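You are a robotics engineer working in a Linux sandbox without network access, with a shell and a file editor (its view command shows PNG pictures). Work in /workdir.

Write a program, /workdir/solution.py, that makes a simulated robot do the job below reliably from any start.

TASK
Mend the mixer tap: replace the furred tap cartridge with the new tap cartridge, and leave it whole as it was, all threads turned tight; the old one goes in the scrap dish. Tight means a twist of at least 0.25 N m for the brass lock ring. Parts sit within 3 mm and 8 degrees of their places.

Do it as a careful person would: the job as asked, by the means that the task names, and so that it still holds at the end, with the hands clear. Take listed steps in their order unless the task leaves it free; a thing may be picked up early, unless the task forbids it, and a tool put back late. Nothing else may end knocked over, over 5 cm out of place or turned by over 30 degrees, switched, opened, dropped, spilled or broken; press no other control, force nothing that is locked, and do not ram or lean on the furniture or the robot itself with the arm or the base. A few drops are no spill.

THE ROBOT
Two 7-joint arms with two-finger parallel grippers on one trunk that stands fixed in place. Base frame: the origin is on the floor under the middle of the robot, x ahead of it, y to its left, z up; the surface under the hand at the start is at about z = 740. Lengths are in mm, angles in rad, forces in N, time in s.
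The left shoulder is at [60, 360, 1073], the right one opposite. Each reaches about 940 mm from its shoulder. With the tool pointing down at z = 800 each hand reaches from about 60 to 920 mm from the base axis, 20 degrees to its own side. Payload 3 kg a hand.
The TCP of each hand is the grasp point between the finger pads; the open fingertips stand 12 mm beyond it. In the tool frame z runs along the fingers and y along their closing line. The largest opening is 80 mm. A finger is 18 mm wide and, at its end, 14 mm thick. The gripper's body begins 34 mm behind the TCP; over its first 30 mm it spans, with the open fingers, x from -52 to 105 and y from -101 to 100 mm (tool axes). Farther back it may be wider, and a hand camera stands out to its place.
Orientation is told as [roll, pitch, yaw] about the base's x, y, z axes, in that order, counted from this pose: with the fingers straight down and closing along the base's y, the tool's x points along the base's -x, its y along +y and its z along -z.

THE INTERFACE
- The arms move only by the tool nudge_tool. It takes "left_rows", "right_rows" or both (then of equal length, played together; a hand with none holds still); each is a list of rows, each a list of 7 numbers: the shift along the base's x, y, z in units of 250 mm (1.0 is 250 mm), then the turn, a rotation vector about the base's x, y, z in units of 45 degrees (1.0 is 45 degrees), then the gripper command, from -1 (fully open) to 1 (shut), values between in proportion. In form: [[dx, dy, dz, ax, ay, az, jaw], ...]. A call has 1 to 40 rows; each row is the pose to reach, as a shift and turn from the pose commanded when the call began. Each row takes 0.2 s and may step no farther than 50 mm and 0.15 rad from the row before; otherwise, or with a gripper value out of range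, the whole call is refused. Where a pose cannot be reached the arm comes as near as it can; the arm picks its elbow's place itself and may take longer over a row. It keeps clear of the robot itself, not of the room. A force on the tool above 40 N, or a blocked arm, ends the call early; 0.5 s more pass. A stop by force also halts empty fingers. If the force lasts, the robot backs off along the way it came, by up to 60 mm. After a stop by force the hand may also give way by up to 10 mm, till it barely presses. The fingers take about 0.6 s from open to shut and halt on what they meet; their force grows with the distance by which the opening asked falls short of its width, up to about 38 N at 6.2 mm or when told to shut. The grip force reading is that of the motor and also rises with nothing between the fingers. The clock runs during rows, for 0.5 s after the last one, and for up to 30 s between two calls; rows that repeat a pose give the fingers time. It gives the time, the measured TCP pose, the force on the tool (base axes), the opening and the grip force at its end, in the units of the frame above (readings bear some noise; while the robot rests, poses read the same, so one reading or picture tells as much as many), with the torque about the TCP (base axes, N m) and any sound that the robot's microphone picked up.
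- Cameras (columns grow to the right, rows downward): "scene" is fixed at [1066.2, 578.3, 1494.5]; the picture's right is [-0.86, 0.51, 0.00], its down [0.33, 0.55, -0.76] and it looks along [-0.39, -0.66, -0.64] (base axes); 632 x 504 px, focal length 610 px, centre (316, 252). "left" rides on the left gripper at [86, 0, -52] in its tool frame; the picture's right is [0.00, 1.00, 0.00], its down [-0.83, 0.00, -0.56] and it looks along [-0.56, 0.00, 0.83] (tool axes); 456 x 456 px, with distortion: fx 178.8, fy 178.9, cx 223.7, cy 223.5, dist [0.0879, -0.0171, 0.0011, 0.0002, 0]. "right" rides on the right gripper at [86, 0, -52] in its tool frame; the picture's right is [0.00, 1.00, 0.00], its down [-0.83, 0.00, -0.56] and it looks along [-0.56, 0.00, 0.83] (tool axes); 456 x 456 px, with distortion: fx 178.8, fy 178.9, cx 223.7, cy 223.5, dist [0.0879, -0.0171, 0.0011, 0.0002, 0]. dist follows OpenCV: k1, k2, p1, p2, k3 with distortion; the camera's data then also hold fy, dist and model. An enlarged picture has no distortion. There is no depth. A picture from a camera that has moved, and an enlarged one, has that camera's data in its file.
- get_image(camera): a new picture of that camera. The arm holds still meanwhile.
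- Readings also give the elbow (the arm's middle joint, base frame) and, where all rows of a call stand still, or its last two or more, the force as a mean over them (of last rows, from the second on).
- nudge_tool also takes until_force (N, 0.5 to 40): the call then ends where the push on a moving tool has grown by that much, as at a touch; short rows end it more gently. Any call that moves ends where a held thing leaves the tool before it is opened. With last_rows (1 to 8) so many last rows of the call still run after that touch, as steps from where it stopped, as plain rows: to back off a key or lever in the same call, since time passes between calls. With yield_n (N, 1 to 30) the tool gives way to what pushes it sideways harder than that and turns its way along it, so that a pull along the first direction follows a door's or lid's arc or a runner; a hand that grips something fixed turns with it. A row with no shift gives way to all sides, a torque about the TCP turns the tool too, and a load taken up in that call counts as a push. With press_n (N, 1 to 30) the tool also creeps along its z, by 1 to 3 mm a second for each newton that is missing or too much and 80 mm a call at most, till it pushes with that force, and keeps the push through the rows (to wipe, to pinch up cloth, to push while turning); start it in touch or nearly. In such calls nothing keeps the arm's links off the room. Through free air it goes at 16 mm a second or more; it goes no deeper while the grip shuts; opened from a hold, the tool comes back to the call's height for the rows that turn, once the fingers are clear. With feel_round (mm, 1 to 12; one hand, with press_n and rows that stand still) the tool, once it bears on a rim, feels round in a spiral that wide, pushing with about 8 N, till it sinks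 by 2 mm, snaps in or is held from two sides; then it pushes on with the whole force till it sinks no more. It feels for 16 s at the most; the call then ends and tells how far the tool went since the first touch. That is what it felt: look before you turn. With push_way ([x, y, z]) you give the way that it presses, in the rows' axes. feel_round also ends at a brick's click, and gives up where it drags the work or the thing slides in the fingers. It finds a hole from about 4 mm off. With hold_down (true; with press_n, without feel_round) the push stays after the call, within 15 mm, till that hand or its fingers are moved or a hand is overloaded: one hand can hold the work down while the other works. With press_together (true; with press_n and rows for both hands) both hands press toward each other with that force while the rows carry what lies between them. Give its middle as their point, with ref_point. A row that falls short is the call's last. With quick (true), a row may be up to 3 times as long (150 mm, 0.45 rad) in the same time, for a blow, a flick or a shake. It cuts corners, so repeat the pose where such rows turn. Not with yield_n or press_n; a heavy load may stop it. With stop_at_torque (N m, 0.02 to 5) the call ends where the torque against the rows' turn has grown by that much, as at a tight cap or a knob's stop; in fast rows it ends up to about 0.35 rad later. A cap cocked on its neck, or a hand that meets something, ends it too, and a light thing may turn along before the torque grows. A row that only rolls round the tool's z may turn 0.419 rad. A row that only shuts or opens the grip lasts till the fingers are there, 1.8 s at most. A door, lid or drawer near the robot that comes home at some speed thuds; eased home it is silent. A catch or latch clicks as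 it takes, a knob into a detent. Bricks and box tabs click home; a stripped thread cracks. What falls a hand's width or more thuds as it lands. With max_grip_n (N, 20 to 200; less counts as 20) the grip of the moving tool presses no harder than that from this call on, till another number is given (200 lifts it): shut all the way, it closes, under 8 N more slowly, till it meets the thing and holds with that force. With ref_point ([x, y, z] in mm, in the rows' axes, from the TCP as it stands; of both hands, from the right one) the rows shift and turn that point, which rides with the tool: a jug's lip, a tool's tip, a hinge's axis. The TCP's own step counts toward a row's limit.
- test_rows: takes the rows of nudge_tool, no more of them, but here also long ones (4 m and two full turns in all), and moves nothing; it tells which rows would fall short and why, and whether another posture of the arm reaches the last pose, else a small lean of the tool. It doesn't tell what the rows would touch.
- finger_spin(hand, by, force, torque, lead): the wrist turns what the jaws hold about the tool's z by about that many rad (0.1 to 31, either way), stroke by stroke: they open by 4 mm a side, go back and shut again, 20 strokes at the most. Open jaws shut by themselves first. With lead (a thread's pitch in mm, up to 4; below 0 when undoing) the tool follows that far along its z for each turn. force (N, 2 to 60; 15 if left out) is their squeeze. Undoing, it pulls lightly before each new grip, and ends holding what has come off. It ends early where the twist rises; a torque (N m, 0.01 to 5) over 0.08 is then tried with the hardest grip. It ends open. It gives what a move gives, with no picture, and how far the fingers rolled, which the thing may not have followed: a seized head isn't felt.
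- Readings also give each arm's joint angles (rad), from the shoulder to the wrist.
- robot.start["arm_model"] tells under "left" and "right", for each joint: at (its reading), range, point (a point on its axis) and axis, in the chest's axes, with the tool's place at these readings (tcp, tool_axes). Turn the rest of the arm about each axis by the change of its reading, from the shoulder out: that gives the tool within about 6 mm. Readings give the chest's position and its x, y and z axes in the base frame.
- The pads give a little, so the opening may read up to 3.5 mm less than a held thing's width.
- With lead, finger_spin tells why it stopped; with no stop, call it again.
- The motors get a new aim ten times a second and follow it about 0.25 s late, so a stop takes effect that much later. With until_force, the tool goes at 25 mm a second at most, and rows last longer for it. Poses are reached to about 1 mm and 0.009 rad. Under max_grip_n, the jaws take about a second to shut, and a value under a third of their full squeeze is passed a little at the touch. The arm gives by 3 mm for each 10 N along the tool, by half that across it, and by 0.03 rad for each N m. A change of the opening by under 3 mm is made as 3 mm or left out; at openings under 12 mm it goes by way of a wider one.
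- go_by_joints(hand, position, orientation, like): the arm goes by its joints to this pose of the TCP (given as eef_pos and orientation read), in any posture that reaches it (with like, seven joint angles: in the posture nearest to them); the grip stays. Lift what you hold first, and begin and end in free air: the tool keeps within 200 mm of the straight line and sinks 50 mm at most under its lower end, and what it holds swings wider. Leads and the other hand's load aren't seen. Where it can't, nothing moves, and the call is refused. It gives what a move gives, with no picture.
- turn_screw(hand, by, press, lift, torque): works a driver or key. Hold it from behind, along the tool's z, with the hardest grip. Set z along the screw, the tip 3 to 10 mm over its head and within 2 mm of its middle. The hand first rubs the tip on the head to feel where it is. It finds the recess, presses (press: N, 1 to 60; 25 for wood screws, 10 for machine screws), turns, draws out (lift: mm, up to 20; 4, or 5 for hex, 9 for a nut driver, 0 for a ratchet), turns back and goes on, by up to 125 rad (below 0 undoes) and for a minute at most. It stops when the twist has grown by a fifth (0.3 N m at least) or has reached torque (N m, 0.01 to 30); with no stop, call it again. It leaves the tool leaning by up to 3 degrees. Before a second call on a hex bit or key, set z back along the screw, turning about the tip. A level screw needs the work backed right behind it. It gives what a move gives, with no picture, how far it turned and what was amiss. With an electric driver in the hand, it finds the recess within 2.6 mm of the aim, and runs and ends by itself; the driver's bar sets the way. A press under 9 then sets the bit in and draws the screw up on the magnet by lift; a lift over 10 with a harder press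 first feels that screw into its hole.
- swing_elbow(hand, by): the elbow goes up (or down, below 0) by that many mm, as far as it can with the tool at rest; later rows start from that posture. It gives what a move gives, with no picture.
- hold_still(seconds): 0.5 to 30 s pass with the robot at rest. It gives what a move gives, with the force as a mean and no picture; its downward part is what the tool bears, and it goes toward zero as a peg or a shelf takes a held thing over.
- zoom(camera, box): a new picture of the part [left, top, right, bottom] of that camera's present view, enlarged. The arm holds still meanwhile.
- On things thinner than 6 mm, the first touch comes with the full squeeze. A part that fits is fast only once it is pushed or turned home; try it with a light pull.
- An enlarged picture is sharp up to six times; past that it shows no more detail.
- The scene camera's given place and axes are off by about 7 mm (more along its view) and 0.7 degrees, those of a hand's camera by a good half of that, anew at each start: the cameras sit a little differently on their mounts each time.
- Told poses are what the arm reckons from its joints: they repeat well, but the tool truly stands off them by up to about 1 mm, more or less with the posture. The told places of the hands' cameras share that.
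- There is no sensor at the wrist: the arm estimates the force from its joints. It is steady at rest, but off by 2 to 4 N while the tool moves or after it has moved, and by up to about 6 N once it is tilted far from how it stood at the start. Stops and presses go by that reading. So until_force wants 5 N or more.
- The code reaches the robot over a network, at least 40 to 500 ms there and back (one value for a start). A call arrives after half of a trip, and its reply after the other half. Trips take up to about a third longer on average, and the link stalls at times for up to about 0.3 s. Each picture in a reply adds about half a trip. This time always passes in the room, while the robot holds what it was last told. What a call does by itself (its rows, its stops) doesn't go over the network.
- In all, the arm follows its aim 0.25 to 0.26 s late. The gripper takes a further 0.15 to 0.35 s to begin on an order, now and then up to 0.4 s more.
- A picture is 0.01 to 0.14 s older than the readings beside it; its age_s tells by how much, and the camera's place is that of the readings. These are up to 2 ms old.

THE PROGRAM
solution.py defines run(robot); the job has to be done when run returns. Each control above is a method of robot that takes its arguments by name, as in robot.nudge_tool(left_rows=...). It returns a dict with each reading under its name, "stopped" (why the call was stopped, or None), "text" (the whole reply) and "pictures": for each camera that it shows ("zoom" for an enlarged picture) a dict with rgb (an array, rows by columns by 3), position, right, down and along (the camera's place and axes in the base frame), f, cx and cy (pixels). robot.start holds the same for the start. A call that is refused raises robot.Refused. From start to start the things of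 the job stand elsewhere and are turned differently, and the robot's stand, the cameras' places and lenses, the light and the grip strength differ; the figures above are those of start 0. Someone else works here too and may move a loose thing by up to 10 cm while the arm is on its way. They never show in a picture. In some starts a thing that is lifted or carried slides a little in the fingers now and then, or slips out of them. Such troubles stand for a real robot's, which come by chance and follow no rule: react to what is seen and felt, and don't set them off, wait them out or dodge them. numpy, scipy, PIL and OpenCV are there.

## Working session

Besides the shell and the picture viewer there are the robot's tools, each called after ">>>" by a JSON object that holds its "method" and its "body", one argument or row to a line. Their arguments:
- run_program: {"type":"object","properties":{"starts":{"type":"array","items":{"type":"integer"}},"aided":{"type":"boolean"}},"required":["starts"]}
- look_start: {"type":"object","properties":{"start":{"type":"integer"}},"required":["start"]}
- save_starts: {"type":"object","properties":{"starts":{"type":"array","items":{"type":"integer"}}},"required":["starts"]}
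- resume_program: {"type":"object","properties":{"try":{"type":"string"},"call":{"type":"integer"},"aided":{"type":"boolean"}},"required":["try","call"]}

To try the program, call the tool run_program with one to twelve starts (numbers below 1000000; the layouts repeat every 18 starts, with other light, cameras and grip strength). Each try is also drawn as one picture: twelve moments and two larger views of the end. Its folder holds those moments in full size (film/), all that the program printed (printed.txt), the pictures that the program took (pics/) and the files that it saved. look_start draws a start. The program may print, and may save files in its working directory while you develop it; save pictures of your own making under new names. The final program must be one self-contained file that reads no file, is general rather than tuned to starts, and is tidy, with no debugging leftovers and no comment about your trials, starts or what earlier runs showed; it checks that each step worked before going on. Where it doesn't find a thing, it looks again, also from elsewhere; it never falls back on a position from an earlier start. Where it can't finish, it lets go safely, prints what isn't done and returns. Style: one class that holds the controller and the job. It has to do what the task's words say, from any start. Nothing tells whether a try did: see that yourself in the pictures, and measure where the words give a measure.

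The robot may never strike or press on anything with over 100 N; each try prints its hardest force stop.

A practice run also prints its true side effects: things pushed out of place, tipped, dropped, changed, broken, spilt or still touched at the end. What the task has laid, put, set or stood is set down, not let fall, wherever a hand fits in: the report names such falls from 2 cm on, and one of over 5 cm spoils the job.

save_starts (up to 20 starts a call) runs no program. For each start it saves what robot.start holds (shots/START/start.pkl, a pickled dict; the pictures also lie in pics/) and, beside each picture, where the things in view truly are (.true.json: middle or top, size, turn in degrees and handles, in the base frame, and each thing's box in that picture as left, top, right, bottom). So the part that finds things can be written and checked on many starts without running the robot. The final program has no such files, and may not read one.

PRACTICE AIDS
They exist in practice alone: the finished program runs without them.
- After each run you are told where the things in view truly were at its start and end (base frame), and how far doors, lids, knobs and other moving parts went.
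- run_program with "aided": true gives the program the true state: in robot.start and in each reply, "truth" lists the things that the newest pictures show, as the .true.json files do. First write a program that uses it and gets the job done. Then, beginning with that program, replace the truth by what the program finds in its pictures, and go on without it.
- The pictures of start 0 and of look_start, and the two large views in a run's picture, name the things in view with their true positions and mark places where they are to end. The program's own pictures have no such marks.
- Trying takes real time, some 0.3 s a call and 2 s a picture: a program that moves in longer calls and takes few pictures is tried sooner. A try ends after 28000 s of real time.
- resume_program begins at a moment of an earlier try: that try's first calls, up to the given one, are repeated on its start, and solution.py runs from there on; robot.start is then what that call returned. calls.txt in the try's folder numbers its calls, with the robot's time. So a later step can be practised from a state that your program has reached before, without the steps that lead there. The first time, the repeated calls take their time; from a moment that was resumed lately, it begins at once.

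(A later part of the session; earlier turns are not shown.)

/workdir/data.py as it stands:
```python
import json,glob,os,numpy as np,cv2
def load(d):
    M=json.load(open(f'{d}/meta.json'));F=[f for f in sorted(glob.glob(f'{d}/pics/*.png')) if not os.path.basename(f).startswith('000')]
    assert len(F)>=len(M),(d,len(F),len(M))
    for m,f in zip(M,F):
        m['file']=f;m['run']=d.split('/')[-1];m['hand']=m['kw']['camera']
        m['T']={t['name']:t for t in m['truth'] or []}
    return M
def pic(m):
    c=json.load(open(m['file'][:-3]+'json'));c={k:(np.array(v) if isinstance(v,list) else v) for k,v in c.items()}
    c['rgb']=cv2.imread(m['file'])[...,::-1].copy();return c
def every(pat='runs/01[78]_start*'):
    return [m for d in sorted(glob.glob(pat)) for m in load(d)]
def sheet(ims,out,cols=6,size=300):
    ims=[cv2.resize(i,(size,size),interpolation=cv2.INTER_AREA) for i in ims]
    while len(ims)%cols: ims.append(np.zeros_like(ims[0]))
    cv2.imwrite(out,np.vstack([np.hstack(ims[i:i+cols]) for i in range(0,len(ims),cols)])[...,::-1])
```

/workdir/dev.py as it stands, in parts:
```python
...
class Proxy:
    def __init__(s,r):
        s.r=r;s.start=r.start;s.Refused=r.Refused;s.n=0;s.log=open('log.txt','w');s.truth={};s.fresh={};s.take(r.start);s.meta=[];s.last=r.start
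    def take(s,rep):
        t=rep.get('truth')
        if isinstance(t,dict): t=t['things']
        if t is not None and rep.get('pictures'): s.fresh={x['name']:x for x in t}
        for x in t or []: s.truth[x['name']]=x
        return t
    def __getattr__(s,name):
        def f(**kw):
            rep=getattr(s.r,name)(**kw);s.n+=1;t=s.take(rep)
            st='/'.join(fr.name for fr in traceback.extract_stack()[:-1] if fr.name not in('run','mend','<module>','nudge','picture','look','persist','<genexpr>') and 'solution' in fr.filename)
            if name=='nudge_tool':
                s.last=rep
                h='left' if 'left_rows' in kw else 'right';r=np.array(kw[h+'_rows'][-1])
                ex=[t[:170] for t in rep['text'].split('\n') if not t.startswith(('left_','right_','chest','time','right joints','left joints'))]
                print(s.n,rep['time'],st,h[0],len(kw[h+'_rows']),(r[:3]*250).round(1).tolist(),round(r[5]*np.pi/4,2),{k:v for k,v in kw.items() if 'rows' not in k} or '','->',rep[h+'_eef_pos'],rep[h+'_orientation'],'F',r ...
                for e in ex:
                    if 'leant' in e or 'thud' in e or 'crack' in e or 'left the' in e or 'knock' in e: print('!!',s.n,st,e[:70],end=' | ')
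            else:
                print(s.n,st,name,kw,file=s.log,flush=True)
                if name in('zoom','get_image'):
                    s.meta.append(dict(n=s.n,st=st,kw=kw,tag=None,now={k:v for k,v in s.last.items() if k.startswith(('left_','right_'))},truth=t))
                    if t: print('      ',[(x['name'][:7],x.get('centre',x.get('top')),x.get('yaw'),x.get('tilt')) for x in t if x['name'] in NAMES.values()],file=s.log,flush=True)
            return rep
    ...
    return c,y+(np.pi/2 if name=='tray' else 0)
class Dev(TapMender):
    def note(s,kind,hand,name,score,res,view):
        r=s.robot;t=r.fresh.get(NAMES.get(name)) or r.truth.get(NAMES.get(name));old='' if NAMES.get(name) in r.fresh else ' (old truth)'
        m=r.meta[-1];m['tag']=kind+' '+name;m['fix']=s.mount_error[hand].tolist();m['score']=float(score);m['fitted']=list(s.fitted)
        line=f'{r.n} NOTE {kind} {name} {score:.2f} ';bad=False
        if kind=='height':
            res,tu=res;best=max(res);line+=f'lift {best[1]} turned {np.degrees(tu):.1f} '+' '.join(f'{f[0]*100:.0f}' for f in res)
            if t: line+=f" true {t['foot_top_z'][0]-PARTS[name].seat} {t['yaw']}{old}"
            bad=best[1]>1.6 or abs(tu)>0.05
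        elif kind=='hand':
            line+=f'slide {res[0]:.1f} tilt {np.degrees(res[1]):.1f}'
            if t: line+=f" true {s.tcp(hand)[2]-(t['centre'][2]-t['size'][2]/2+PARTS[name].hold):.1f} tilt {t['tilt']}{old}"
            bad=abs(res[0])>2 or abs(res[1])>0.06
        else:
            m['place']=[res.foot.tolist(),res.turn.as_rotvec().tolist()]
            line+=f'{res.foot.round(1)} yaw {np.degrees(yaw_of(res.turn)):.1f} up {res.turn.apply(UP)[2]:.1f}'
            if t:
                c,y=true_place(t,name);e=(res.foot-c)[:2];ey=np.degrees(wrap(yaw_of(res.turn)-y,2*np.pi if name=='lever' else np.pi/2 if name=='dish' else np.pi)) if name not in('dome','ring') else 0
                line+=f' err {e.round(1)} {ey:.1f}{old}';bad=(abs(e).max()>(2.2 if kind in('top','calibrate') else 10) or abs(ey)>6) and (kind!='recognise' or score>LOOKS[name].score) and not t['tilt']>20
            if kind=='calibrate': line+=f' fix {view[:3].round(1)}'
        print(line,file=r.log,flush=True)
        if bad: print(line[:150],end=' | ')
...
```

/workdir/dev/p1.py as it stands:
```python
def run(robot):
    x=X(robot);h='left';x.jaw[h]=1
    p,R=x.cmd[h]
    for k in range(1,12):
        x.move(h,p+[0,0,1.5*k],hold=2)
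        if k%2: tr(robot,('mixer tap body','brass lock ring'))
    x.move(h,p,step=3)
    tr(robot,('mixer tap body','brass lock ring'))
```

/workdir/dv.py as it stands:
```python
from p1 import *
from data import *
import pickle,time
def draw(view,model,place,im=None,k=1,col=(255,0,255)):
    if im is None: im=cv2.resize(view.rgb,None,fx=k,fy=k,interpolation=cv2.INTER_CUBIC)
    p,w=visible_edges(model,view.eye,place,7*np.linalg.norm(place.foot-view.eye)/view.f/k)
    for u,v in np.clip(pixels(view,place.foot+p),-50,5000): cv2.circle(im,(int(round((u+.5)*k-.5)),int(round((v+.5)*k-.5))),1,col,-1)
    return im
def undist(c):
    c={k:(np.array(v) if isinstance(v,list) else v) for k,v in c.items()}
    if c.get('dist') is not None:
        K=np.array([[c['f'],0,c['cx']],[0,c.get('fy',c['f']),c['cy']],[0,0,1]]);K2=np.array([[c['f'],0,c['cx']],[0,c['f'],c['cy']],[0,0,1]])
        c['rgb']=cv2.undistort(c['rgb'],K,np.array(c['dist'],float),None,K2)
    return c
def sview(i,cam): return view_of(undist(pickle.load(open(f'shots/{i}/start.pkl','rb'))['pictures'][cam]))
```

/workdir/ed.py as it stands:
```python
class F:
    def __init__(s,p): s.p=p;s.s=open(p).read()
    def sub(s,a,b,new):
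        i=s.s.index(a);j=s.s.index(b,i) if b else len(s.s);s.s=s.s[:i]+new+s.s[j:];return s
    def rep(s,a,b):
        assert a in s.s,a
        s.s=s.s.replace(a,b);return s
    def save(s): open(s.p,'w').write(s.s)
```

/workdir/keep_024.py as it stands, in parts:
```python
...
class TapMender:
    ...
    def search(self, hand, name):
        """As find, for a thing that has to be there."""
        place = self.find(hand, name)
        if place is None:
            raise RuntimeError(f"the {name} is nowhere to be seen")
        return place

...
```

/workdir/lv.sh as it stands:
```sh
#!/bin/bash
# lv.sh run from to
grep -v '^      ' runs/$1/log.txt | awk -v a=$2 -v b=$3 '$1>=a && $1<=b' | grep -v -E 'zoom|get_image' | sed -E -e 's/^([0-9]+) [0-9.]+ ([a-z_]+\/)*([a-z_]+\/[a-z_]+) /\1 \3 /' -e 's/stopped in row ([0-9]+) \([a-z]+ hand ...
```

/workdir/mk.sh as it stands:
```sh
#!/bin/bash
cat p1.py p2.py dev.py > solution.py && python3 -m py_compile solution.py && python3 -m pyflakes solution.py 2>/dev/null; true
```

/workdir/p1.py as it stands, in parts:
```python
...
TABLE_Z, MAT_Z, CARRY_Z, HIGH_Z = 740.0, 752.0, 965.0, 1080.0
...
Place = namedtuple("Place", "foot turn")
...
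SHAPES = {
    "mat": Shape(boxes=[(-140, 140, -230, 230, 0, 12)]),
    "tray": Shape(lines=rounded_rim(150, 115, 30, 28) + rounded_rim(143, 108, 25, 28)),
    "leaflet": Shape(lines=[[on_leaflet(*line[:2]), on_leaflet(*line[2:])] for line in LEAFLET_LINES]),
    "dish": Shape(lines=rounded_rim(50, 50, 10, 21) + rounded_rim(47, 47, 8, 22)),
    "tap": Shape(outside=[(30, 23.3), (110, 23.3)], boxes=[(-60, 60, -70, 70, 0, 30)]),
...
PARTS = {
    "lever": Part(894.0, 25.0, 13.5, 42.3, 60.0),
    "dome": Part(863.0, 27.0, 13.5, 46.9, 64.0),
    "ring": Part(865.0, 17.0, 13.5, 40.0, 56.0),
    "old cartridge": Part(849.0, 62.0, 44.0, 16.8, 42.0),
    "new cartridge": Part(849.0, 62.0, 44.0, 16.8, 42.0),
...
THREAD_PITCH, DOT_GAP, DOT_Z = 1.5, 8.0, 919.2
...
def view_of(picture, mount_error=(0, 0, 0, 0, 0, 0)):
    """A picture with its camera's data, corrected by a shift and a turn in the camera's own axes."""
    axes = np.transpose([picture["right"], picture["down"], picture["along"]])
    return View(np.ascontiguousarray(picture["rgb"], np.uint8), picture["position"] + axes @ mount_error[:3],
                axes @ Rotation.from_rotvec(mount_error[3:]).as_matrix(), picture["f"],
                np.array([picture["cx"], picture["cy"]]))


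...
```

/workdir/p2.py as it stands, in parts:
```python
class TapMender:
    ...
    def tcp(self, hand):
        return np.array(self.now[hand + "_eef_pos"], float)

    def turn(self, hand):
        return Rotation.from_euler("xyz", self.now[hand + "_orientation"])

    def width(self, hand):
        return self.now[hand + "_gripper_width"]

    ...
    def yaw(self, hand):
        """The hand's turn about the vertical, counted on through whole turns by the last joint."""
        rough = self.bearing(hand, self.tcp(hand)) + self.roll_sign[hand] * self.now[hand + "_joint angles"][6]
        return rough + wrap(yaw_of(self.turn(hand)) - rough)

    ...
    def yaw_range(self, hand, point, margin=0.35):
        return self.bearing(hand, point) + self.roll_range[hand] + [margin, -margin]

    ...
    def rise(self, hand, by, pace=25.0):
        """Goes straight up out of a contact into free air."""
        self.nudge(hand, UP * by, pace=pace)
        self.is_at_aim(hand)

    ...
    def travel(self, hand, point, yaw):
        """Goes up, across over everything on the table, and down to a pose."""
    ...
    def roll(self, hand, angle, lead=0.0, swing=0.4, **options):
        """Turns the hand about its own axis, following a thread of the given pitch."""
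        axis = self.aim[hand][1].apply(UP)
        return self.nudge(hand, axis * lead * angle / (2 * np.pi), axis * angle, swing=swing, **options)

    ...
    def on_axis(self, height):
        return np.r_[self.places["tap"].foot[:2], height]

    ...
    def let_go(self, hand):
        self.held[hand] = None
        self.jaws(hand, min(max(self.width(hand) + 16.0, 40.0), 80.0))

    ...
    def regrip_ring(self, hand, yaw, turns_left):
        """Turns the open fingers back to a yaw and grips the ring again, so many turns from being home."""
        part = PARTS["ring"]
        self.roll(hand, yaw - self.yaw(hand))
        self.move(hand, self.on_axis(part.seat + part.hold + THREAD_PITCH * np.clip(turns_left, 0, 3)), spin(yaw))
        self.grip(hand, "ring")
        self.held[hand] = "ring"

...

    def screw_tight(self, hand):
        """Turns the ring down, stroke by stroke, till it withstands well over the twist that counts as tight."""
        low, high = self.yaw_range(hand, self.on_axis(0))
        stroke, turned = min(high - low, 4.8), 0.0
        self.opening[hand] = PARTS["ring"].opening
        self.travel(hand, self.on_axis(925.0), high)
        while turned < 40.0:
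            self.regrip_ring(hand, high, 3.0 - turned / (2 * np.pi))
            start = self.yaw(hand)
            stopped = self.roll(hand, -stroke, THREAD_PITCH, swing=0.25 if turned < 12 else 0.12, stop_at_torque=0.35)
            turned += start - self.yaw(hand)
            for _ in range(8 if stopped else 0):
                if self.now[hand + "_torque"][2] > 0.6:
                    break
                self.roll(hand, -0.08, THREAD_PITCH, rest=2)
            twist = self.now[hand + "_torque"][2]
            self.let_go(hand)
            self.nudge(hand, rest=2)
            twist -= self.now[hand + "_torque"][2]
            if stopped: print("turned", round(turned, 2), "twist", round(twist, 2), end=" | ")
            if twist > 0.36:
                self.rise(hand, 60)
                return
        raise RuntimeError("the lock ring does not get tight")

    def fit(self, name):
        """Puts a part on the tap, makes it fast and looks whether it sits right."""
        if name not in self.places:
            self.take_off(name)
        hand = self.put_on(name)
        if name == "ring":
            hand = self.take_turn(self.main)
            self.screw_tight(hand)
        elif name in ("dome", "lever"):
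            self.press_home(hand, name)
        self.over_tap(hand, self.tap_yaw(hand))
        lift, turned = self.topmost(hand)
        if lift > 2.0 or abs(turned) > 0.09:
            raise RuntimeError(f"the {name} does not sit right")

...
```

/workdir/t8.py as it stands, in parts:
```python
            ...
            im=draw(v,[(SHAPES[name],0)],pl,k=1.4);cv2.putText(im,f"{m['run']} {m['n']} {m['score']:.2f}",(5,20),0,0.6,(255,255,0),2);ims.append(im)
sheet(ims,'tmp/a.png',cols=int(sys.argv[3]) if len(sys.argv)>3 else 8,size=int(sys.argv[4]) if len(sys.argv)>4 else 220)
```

>>> {"method": "resume_program", "body": {
  "try": "024_start204",
  "call": 196,
  "aided": true
}}

```text
start 204: the program ran to its end; ended at 519 s after 13 calls; force stops 0; side effects: none; picture: runs/026_start204/film.png
truly, at the start (base frame, mm): new tap cartridge middle [748.0, -164.0, 783.0], turned 36.0 degrees; chrome dome middle [774.0, 40.0, 877.0], turned 90.0 degrees; tap lever middle [801.0, 40.0, 910.0], turned 90.0 degrees; mixer scrap top [739.0, 205.0, 756.0], turned 90.0 degrees; mixer tap leaflet middle [548.0, 64.0, 873.0], turned 91.0 degrees; scrap dish middle [739.0, 205.0, 763.0], turned 90.0 degrees; teal t-shirt middle [693.0, -428.0, 776.0], its own corners (two of the hem, then the upper outer ends) [[689.0, -349.0, 745.0], [697.0, -421.0, 745.0], [595.0, -477.0, 745.0], [770.0, -373.0, 745.0]], the middle of its top edge [670.0, -512.0, 749.0], 21% lying open; ironing tray middle [684.0, -425.0, 755.0], turned 180.0 degrees; mixer tap body middle [802.0, 40.0, 813.0], turned 90.0 degrees
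truly, at the end (base frame, mm): new tap cartridge middle [775.0, 40.0, 880.0], turned 90.0 degrees; brass lock ring middle [774.0, 40.0, 873.0], turned 36.0 degrees; chrome dome middle [696.0, 448.0, 753.0], turned 90.0 degrees; tap lever middle [795.0, 424.0, 756.0], turned 90.0 degrees; furred tap cartridge middle [739.0, 205.0, 787.0], turned 90.0 degrees; mixer scrap top [739.0, 205.0, 756.0], turned 90.0 degrees; mixer tap body middle [802.0, 40.0, 813.0], turned 90.0 degrees; tap mending board middle [809.0, 40.0, 746.0], turned 90.0 degrees; scrap dish middle [739.0, 205.0, 763.0], turned 90.0 degrees; mixer tap leaflet middle [548.0, 64.0, 873.0], turned 91.0 degrees; teal t-shirt middle [693.0, -428.0, 776.0], its own corners (two of the hem, then the upper outer ends) [[689.0, -349.0, 745.0], [697.0, -421.0, 745.0], [595.0, -477.0, 745.0], [770.0, -373.0, 745.0]], the middle of its top edge [670.0, -512.0, 749.0], 21% lying open; toothbrush parts board middle [594.0, -110.0, 589.0], turned 90.0 degrees; ironing tray middle [684.0, -425.0, 755.0], turned 180.0 degrees
['time: 345.8', 'eef_pos: [774.8, 39.8, 881.2]', 'orientation: [-0.002, 0.0, -0.197]', 'gripper_width: 61.2', 'fingers rolled: 1.501', 'strokes: 2'] None 1.501
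['time: 353.9', 'eef_pos: [774.3, 39.3, 880.9]', 'orientation: [-0.002, 0.0, -1.693]', 'gripper_width: 61.2', 'fingers rolled: 1.501', 'strokes: 2'] None 1.501
['time: 361.2', 'eef_pos: [774.0, 39.8, 880.6]', 'orientation: [-0.002, -0.002, 3.09]', 'gripper_width: 61.2', 'fingers rolled: 1.501', 'strokes: 2'] None 1.501
['time: 375.9', 'eef_pos: [774.2, 39.9, 880.1]', 'orientation: [-0.003, -0.005, 2.642]', 'gripper_width: 61.8', 'fingers rolled: 1.501', 'strokes: 2'] None 1.501
['time: 399.7', 'eef_pos: [774.2, 39.8, 879.7]', 'orientation: [-0.009, 0.001, -3.049]', 'gripper_width: 60.2', 'fingers rolled: 1.501', 'strokes: 2'] None 1.501
['time: 414.8', 'eef_pos: [773.9, 40.0, 879.4]', 'orientation: [-0.012, 0.0, 2.782]', 'gripper_width: 61.8', 'fingers rolled: 1.501', 'strokes: 2'] None 1.501
['time: 429.5', 'eef_pos: [773.8, 40.3, 879.2]', 'orientation: [-0.014, 0.004, 2.326]', 'gripper_width: 60.5', 'fingers rolled: 1.501', 'strokes: 2'] None 1.501
['time: 452.4', 'eef_pos: [775.3, 39.7, 878.6]', 'orientation: [-0.013, 0.014, 2.92]', 'gripper_width: 61.8', 'fingers rolled: 1.501', 'strokes: 2'] None 1.501
['time: 467.2', 'eef_pos: [775.1, 40.6, 878.1]', 'orientation: [-0.014, 0.003, 2.466]', 'gripper_width: 60.5', 'fingers rolled: 1.501', 'strokes: 2'] None 1.501
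['time: 490.3', 'eef_pos: [774.1, 40.2, 877.8]', 'orientation: [0.014, 0.019, -2.63]', 'gripper_width: 61.5', 'fingers rolled: 0.541', 'strokes: 2', 'stopped: the twist at the wrist rose to the torque asked for'] the twist at the wrist rose to the torque asked for 0.541
['time: 504.4', 'eef_pos: [774.9, 40.1, 877.3]', 'orientation: [0.0, 0.014, -2.908]', 'gripper_width: 61.8', 'fingers rolled: 0.017', 'strokes: 2', 'stopped: the twist at the wrist rose to the torque asked for'] the twist at the wrist rose to the torque asked for 0.017
['time: 517.5', 'eef_pos: [775.6, 40.1, 876.9]', 'orientation: [0.0, 0.014, -2.97]', 'gripper_width: 60.8', 'fingers rolled: 0.017', 'strokes: 2', 'stopped: the twist at the wrist rose to the torque asked for'] the twist at the wrist rose to the torque asked for 0.017
```

```bash
cd /workdir && cat > solution.py <<'EOF'
def run(robot):
    for tq in (0.4,0.5,0.6,0.7,0.85,1.0):
        r=robot.finger_spin(hand='left',by=0.6,force=60,torque=tq,lead=1.5)
        print(tq,[t.replace('left_','') for t in r['text'].split('\n') if not t.startswith(('right','chest','left_j','left_el','left_ft','left_mean','left_grip_f'))])
    r=robot.nudge_tool(left_rows=[[0,0,0.1,0,0,0,-0.5],[0,0,0.2,0,0,0,-0.5]])
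EOF
```

```text
(no output)
```

>>> {"method": "resume_program", "body": {
  "try": "024_start204",
  "call": 217,
  "aided": true
}}

```text
start 204: the program ran to its end; ended at 469 s after 7 calls; force stops 0; side effects: none; picture: runs/027_start204/film.png
truly, at the start (base frame, mm): new tap cartridge middle [748.0, -164.0, 783.0], turned 36.0 degrees; chrome dome middle [774.0, 40.0, 877.0], turned 90.0 degrees; tap lever middle [801.0, 40.0, 910.0], turned 90.0 degrees; mixer scrap top [739.0, 205.0, 756.0], turned 90.0 degrees; mixer tap leaflet middle [548.0, 64.0, 873.0], turned 91.0 degrees; scrap dish middle [739.0, 205.0, 763.0], turned 90.0 degrees; teal t-shirt middle [693.0, -428.0, 776.0], its own corners (two of the hem, then the upper outer ends) [[689.0, -349.0, 745.0], [697.0, -421.0, 745.0], [595.0, -477.0, 745.0], [770.0, -373.0, 745.0]], the middle of its top edge [670.0, -512.0, 749.0], 21% lying open; ironing tray middle [684.0, -425.0, 755.0], turned 180.0 degrees; mixer tap body middle [802.0, 40.0, 813.0], turned 90.0 degrees
truly, at the end (base frame, mm): new tap cartridge middle [775.0, 40.0, 880.0], turned 90.0 degrees; brass lock ring middle [775.0, 40.0, 873.0], turned 34.0 degrees; chrome dome middle [696.0, 448.0, 753.0], turned 90.0 degrees; tap lever middle [795.0, 424.0, 756.0], turned 90.0 degrees; furred tap cartridge middle [739.0, 205.0, 787.0], turned 90.0 degrees; mixer scrap top [739.0, 205.0, 756.0], turned 90.0 degrees; mixer tap body middle [802.0, 40.0, 813.0], turned 90.0 degrees; tap mending board middle [809.0, 40.0, 746.0], turned 90.0 degrees; scrap dish middle [739.0, 205.0, 763.0], turned 90.0 degrees; mixer tap leaflet middle [548.0, 64.0, 873.0], turned 91.0 degrees; teal t-shirt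 middle [693.0, -428.0, 776.0], its own corners (two of the hem, then the upper outer ends) [[689.0, -349.0, 745.0], [697.0, -421.0, 745.0], [595.0, -477.0, 745.0], [770.0, -373.0, 745.0]], the middle of its top edge [670.0, -512.0, 749.0], 21% lying open; toothbrush parts board middle [594.0, -110.0, 589.0], turned 90.0 degrees; ironing tray middle [684.0, -425.0, 755.0], turned 180.0 degrees
0.4 ['time: 401.8', 'eef_pos: [775.5, 39.8, 878.6]', 'orientation: [-0.004, 0.002, 2.993]', 'torque: [0.18, 0.16, 0.0]', 'gripper_width: 60.8', 'fingers rolled: 0.017', 'strokes: 2', 'stopped: the twist at the wrist rose to the torque asked for']
0.5 ['time: 408.2', 'eef_pos: [775.4, 39.2, 878.7]', 'orientation: [0.0, 0.0, 2.39]', 'torque: [0.1, -0.05, 0.06]', 'gripper_width: 60.8', 'fingers rolled: 0.593', 'strokes: 1']
0.6 ['time: 431.2', 'eef_pos: [775.9, 39.4, 878.7]', 'orientation: [0.0, 0.01, 2.817]', 'torque: [0.29, 0.01, -0.05]', 'gripper_width: 60.8', 'fingers rolled: 0.593', 'strokes: 2']
0.7 ['time: 446.5', 'eef_pos: [775.5, 39.9, 878.4]', 'orientation: [0.004, 0.007, -2.986]', 'torque: [0.17, 0.05, -0.08]', 'gripper_width: 60.8', 'fingers rolled: 0.593', 'strokes: 2']
0.85 ['time: 453.0', 'eef_pos: [775.8, 39.5, 878.5]', 'orientation: [0.0, 0.007, 2.695]', 'torque: [0.17, -0.01, -0.11]', 'gripper_width: 60.5', 'fingers rolled: 0.593', 'strokes: 1']
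1.0 ['time: 467.6', 'eef_pos: [775.5, 39.8, 878.3]', 'orientation: [0.0, 0.005, 2.877]', 'torque: [0.11, 0.02, -0.02]', 'gripper_width: 62.0', 'fingers rolled: 0.593', 'strokes: 1']
```

```bash
cd /workdir && cp keep_024.py solution.py && grep -h -E "NOTE (block|top)" runs/024_*/log.txt | awk '{print $3,$5}' | sort -k1,1 -k2,2n | awk '{a[$1]=a[$1]" "$2} END{for(k in a) print k, substr(a[k],1,200)}'; for r in runs/024_*; do grep -H -E "NOTE (block|top)" $r/log.txt | python3 -c "
import sys,re
for l in sys.stdin:
    m=re.search(r'err \[\s*(\S+)\s+(\S+?)\s*\] (\S+)',l)
    if m and (max(abs(float(m[1])),abs(float(m[2])))>(2.5 if 'block' in l else 1.2)): print(l.strip()[5:150])
"; done
```

```text
block  0.11 0.14 0.15 0.16 0.16 0.17 0.17 0.17 0.17 0.17 0.17 0.18 0.19 0.19 0.20 0.20 0.20 0.20 0.20 0.21 0.21 0.22 0.22 0.22 0.23 0.27 0.27 0.28 0.29 0.29 0.29 0.29 0.29 0.30 0.30 0.30 0.30 0.30 0.30 0.30
top  0.02 0.13 0.13 0.13 0.13 0.13 0.13 0.13 0.13 0.14 0.14 0.14 0.14 0.14 0.14 0.14 0.14 0.15 0.15 0.15 0.15 0.15 0.15 0.15 0.15 0.15 0.16 0.16 0.16 0.16 0.16 0.16 0.16 0.16 0.17 0.17 0.17 0.17 0.17 0.17
024_start200/log.txt:9 NOTE block tap 0.17 [623.2  36.8 752. ] yaw 0.1 up 1.0 err [-1.4 -3.2] 0.1
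024_start200/log.txt:32 NOTE block tap 0.21 [619.6  39.6 752. ] yaw -0.3 up 1.0 err [-5.  -0.4] -0.3
024_start200/log.txt:314 NOTE top tap 0.20 [621.2  40.9 752. ] yaw -1.2 up 1.0 err [-1.4  0.5] -0.2
024_start201/log.txt:9 NOTE block tap 0.30 [725.1 -63.  752. ] yaw 0.2 up 1.0 err [ 1.5 -3. ] 0.2
024_start202/log.txt:9 NOTE block tap 0.30 [721.9  38.9 752. ] yaw -0.2 up 1.0 err [-2.7 -1.1] -0.2
024_start202/log.txt:32 NOTE block tap 0.20 [724.1  35.5 752. ] yaw -0.5 up 1.0 err [-0.5 -4.5] -0.5
024_start202/log.txt:150 NOTE top tap 0.26 [723.   39.3 752. ] yaw -0.3 up 1.0 err [-1.6 -0.7] -0.3
024_start202/log.txt:160 NOTE top tap 0.23 [723.3  39.  752. ] yaw -0.2 up 1.0 err [-1.3 -1. ] -0.2
024_start203/log.txt:9 NOTE block tap 0.20 [679.8  85.4 752. ] yaw -0.1 up 1.0 err [ 5.2 -4.6] -0.1
024_start203/log.txt:32 NOTE block tap 0.20 [670.9  89.8 752. ] yaw -0.5 up 1.0 err [-3.7 -0.2] -0.5
024_start204/log.txt:9 NOTE block tap 0.33 [769.7  39.3 752. ] yaw -0.2 up 1.0 err [-4.9 -0.7] -0.2
024_start205/log.txt:9 NOTE block tap 0.30 [727.3  92.2 752. ] yaw 0.2 up 1.0 err [2.7 2.2] 0.2
024_start205/log.txt:149 NOTE block tap 0.37 [724.7  91.9 752. ] yaw 0.1 up 1.0 err [3.1 0.9] 0.1
024_start205/log.txt:150 NOTE top tap 0.28 [723.1  91.8 752. ] yaw 0.1 up 1.0 err [1.5 0.8] 0.1
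024_start205/log.txt:160 NOTE block tap 0.37 [724.8  92.2 752. ] yaw 0.1 up 1.0 err [3.2 1.2] 0.1
024_start205/log.txt:161 NOTE top tap 0.21 [723.4  92.1 752. ] yaw 0.1 up 1.0 err [1.8 1.1] 0.1
024_start205/log.txt:186 NOTE top tap 0.19 [722.1  92.4 752. ] yaw -0.4 up 1.0 err [0.5 1.4] -0.4
024_start205/log.txt:267 NOTE top tap 0.02 [720.6  97.3 752. ] yaw 0.0 up 1.0 err [-1.   5.3] 0.0
024_start207/log.txt:11 NOTE block tap 0.31 [720.3  40.8 752. ] yaw -0.1 up 1.0 err [-4.3  0.8] -0.1
024_start207/log.txt:34 NOTE block tap 0.19 [720.1  36.7 752. ] yaw -0.2 up 1.0 err [-4.5 -3.3] -0.2
024_start208/log.txt:9 NOTE block tap 0.21 [720.3 -60.2 752. ] yaw -0.1 up 1.0 err [-4.3 -0.2] -0.1
024_start209/log.txt:9 NOTE block tap 0.29 [673.9  87.2 752. ] yaw -0.0 up 1.0 err [-0.7 -2.8] -0.0
024_start209/log.txt:32 NOTE block tap 0.27 [680.1  89.3 752. ] yaw -0.4 up 1.0 err [ 5.5 -0.7] -0.4
024_start211/log.txt:9 NOTE block tap 0.11 [684.1  -3.4 752. ] yaw 0.5 up 1.0 err [10.5  6.6] 0.5
```

```bash
cd /workdir && ./lv.sh 024_start205 258 278 220; cat > t9.py <<'EOF'
from dv import *
import sys
ims=[]
for a in sys.argv[1:]:
    run,ns=a.split(':')
    ms={m['n']:m for m in load('runs/'+run)}
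    for n in ns.split(','):
        m=ms[int(n)];p=pic(m)
        if 'place' in m:
            v=view_of(p,np.array(m['fix']));name=m['tag'].split(' ',1)[1];pl=Place(np.array(m['place'][0]),Rotation.from_rotvec(m['place'][1]))
            model=[(SHAPES[name],0)]
            if m['tag'].startswith('top'): model=[(SHAPES["seat"], 0.0)] + [(SHAPES[k], PARTS[k].seat - MAT_Z) for k in m['fitted']]
            im=draw(v,model,pl,k=1.4)
        else: im=p['rgb'].copy()
        cv2.putText(im,f"{m['run']} {m['n']} {m['tag']} {m.get('score',0):.2f}",(5,20),0,0.6,(255,255,0),2);ims.append(im)
sheet(ims,'tmp/a.png',cols=min(len(ims),4),size=450)
EOF
python3 t9.py 024_start205:266,267,268 024_start211:9
```

```text
258 go/move l 12 [0.0,0.3,-0.6] -1.63  -> [742.1,367.0,966.0] [0.0,0.005,-1.684] F [0.2,0.5,-0.8] Tz 0.01 w 60.0 g 0.0 el 1307.9 
259 go/move l 4 [0.0,0.0,-153.5] 0.0  -> [741.8,366.3,811.5] [-0.002,0.005,-1.681] F [-0.4,1.3,-0.5] Tz 0.11 w 60.0 g 0.1 el 1246.0 
260 close_in/move l 1 [0.0,0.0,-36.0] 0.0  -> [741.6,366.8,775.7] [0.0,0.005,-1.681] F [0.3,0.9,-1.5] Tz 0.11 w 60.0 g 0.1 el 1226.1 
261 close_in/lower l 8 [-0.0,-0.0,-22.0] 0.0 {'until_force': 6.0} -> [742.0,367.0,753.7] [-0.002,0.005,-1.681] F [0.7,1.4,0.1] Tz 0.25 w 60.0 g 0.0 el 1212.1 
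262 grip/jaws l 1 [0.0,0.0,0.0] 0.0  -> [741.9,367.0,754.2] [0.0,0.005,-1.681] F [0.8,1.1,0.1] Tz 0.26 w 42.1 g 38.0 el 1213.1 
263 pick_up/rise l 3 [0.0,0.0,40.0] 0.0  -> [741.8,366.8,793.5] [-0.002,0.005,-1.681] F [0.4,-0.2,-0.2] Tz 0.14 w 42.1 g 38.5 el 1236.0 
264 go/move l 5 [-0.3,-0.3,171.5] -0.0  -> [741.3,366.4,964.7] [-0.004,0.005,-1.681] F [0.8,1.3,-1.2] Tz 0.01 w 42.1 g 37.9 el 1308.0 
265 go/move l 11 [-19.8,-274.5,0.0] -1.47  -> [722.2,92.4,965.2] [0.0,0.0,3.138] F [0.7,1.1,-0.4] Tz 0.07 w 42.1 g 38.0 el 1273.2 
266 NOTE block tap 0.14 [721.   92.9 752. ] yaw 0.0 up 1.0 err [-0.6  0.9] 0.0
267 NOTE top tap 0.02 [720.6  97.3 752. ] yaw 0.0 up 1.0 err [-1.   5.3] 0.0
268 NOTE hand lever 0.13 slide 1.0 tilt 0.0 true 0.7 tilt 0
269 put_on/move l 1 [-1.0,0.6,-34.5] 0.0  -> [721.0,92.1,931.4] [0.002,0.0,3.131] F [0.7,1.2,-1.4] Tz 0.15 w 42.1 g 38.4 el 1262.8 
270 seat/lower l 9 [-0.0,-0.0,-27.0] 0.0 {'until_force': 6.0} -> [721.7,92.1,910.0] [0.002,0.0,3.131] F [2.5,0.7,1.0] Tz 0.2 w 42.1 g 37.9 el 1254.9 ["STOP9 touch
271 seat/lower l 3 [-0.0,-0.0,-6.5] 0.0 {'until_force': 6.0} -> [721.6,92.1,910.0] [0.0,0.0,3.131] F [2.1,1.0,1.3] Tz 0.16 w 42.1 g 38.3 el 1254.9 ["STOP3 touch
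272 let_go/jaws l 1 [0.0,0.0,0.0] 0.0  -> [720.6,92.4,910.0] [0.002,0.0,3.131] F [2.2,1.1,0.3] Tz 0.21 w 58.1 g 0.1 el 1256.0 
273 put_on/rise l 2 [0.0,0.0,45.0] 0.0  -> [721.4,92.6,954.8] [0.002,0.0,3.131] F [1.3,0.7,0.0] Tz 0.2 w 58.1 g 0.1 el 1271.1 
274 go/move l 1 [0.0,0.0,-10.0] -0.0  -> [721.2,92.4,944.4] [0.002,0.0,3.131] F [0.9,-0.2,0.2] Tz 0.2 w 0.0 g 27.1 el 1267.0 
275 fit/press_home l 12 [-0.0,-0.0,-45.0] 0.0 {'until_force': 32.0} -> [721.6,92.3,931.8] [0.0,0.001,3.131] F [1.3,0.2,3.7] Tz 0.23 w 0.0 g 27.5 el 1263.0 ['heard: snap',"STOP10 touch
276 press_home/rise l 2 [0.0,0.0,45.0] 0.0  -> [721.0,92.9,975.7] [0.002,0.003,3.131] F [-0.4,0.8,-0.7] Tz 0.18 w 0.0 g 26.8 el 1276.9 
277 go/move l 12 [-0.0,0.0,-6.4] 1.58  -> [720.8,92.3,969.8] [0.0,0.002,-1.574] F [1.0,0.7,-0.1] Tz 0.1 w 0.0 g 27.1 el 1283.0 
278 go/move l 12 [0.0,-0.0,-5.4] 1.58  -> [721.3,93.0,964.0] [0.0,0.002,0.004] F [1.5,0.6,0.1] Tz -0.04 w 0.0 g 26.4 el 1284.0 
```

View /workdir/tmp/a.png

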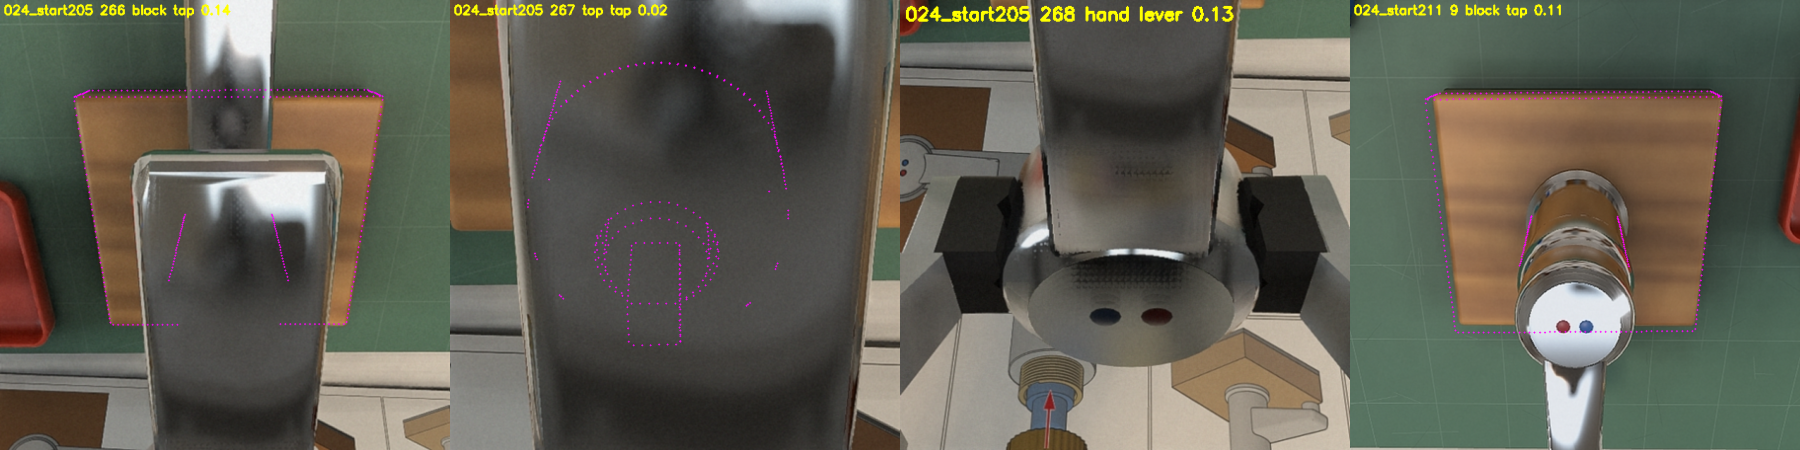

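```bash
cd /workdir && python3 - <<'EOF'
from ed import F
f=F('p2.py')
f.sub('    def screw_tight(self, hand):','    def fit(self, name):','''    def withstands(self, hand, twist):
        """Turns the gripped ring on with the hardest grip, and lets go; returns whether it bore a twist in N m."""
        self.held[hand] = None
        self.now = self.robot.finger_spin(hand=hand, by=1.0, force=60.0, torque=twist, lead=THREAD_PITCH)
        self.opening[hand], self.aim[hand] = self.width(hand), (self.tcp(hand), self.turn(hand))
        return "rose to the torque" in self.now["text"]

    def screw_tight(self, hand):
        """Turns the ring down, stroke by stroke, till it withstands well over the twist that counts as tight."""
        low, high = self.yaw_range(hand, self.on_axis(0))
        stroke, turned = min(high - low, 4.8), 0.0
        self.opening[hand] = PARTS["ring"].opening
        self.travel(hand, self.on_axis(925.0), high)
        while turned < 40.0:
            self.regrip_ring(hand, high, 3.0 - turned / (2 * np.pi))
            start = self.yaw(hand)
            stopped = self.roll(hand, -stroke, THREAD_PITCH, swing=0.25 if turned < 12 else 0.12, stop_at_torque=0.35)
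            turned += max(start - self.yaw(hand), 1.0)
            if stopped: print("turned", round(turned, 2), end=" | ")
            if not stopped and turned < 24.0:
                self.let_go(hand)
            elif self.withstands(hand, 0.38 if turned < 24.0 else 0.3):
                self.rise(hand, 60)
                return
        raise RuntimeError("the lock ring does not get tight")

''')
f.save()
f=F('dev.py')
f.rep("            rep=getattr(s.r,name)(**kw);s.n+=1;t=s.take(rep)\n","""            if name=='nudge_tool' and s.drop is not None:
                key='left_rows' if 'left_rows' in kw else 'right_rows';rows=kw[key];k=int(s.drop[0]*len(rows))
                rows=[r[:6]+[r[6] if i<k else 1-(s.drop[1]+14)/40] for i,r in enumerate(rows[:k+3])]
                r1=s.r.nudge_tool(**{key:rows});s.n+=1
                print('DROP',s.drop[2],s.n,r1[key[:-4]+'eef_pos'],end=' | ');print(s.n,'DROP',s.drop,file=s.log)
                kw={key:[[0,0,0,0,0,0,1]]};rep=dict(s.r.nudge_tool(**kw));rep['stopped']='left the tool';s.drop=None
            else: rep=getattr(s.r,name)(**kw)
            s.n+=1;t=s.take(rep)
""")
f.rep("s.meta=[];s.last=r.start","s.meta=[];s.last=r.start;s.drop=None")
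f.rep("            if name=='nudge_tool':\n                s.last=rep","            if name=='finger_spin':\n                s.last=rep;print('spin',rep.get('fingers rolled'),rep['stopped'] is not None,end=' | ')\n            if name=='nudge_tool':\n                s.last=rep")
f.rep("class Dev(TapMender):\n","""DROPS={}
class Dev(TapMender):
    def nudge(s,hand,shift=(0,0,0),turn=(0,0,0),**kw):
        name=s.held[hand]
        if not hasattr(s,'rng'): s.rng=np.random.default_rng(int(s.robot.start['pictures']['scene']['rgb'].sum())+SEED);s.left=dict(DROPS)
        if name and name not in s.fitted and 'until_force' not in kw and np.linalg.norm(shift)>45 and s.left.get(name,0)>0 and s.rng.random()<(0.45 if 'old' in name else 0.25):
            s.left[name]-=1;s.robot.drop=(s.rng.random()*0.7,PARTS[name].width,name)
        return super().nudge(hand,shift,turn,**kw)
""")
f.rep("DROPS={}","SEED=0\nDROPS={'lever':1,'dome':1,'ring':1,'old cartridge':1}")
f.save()
EOF
./mk.sh
```

```text
(no output)
```

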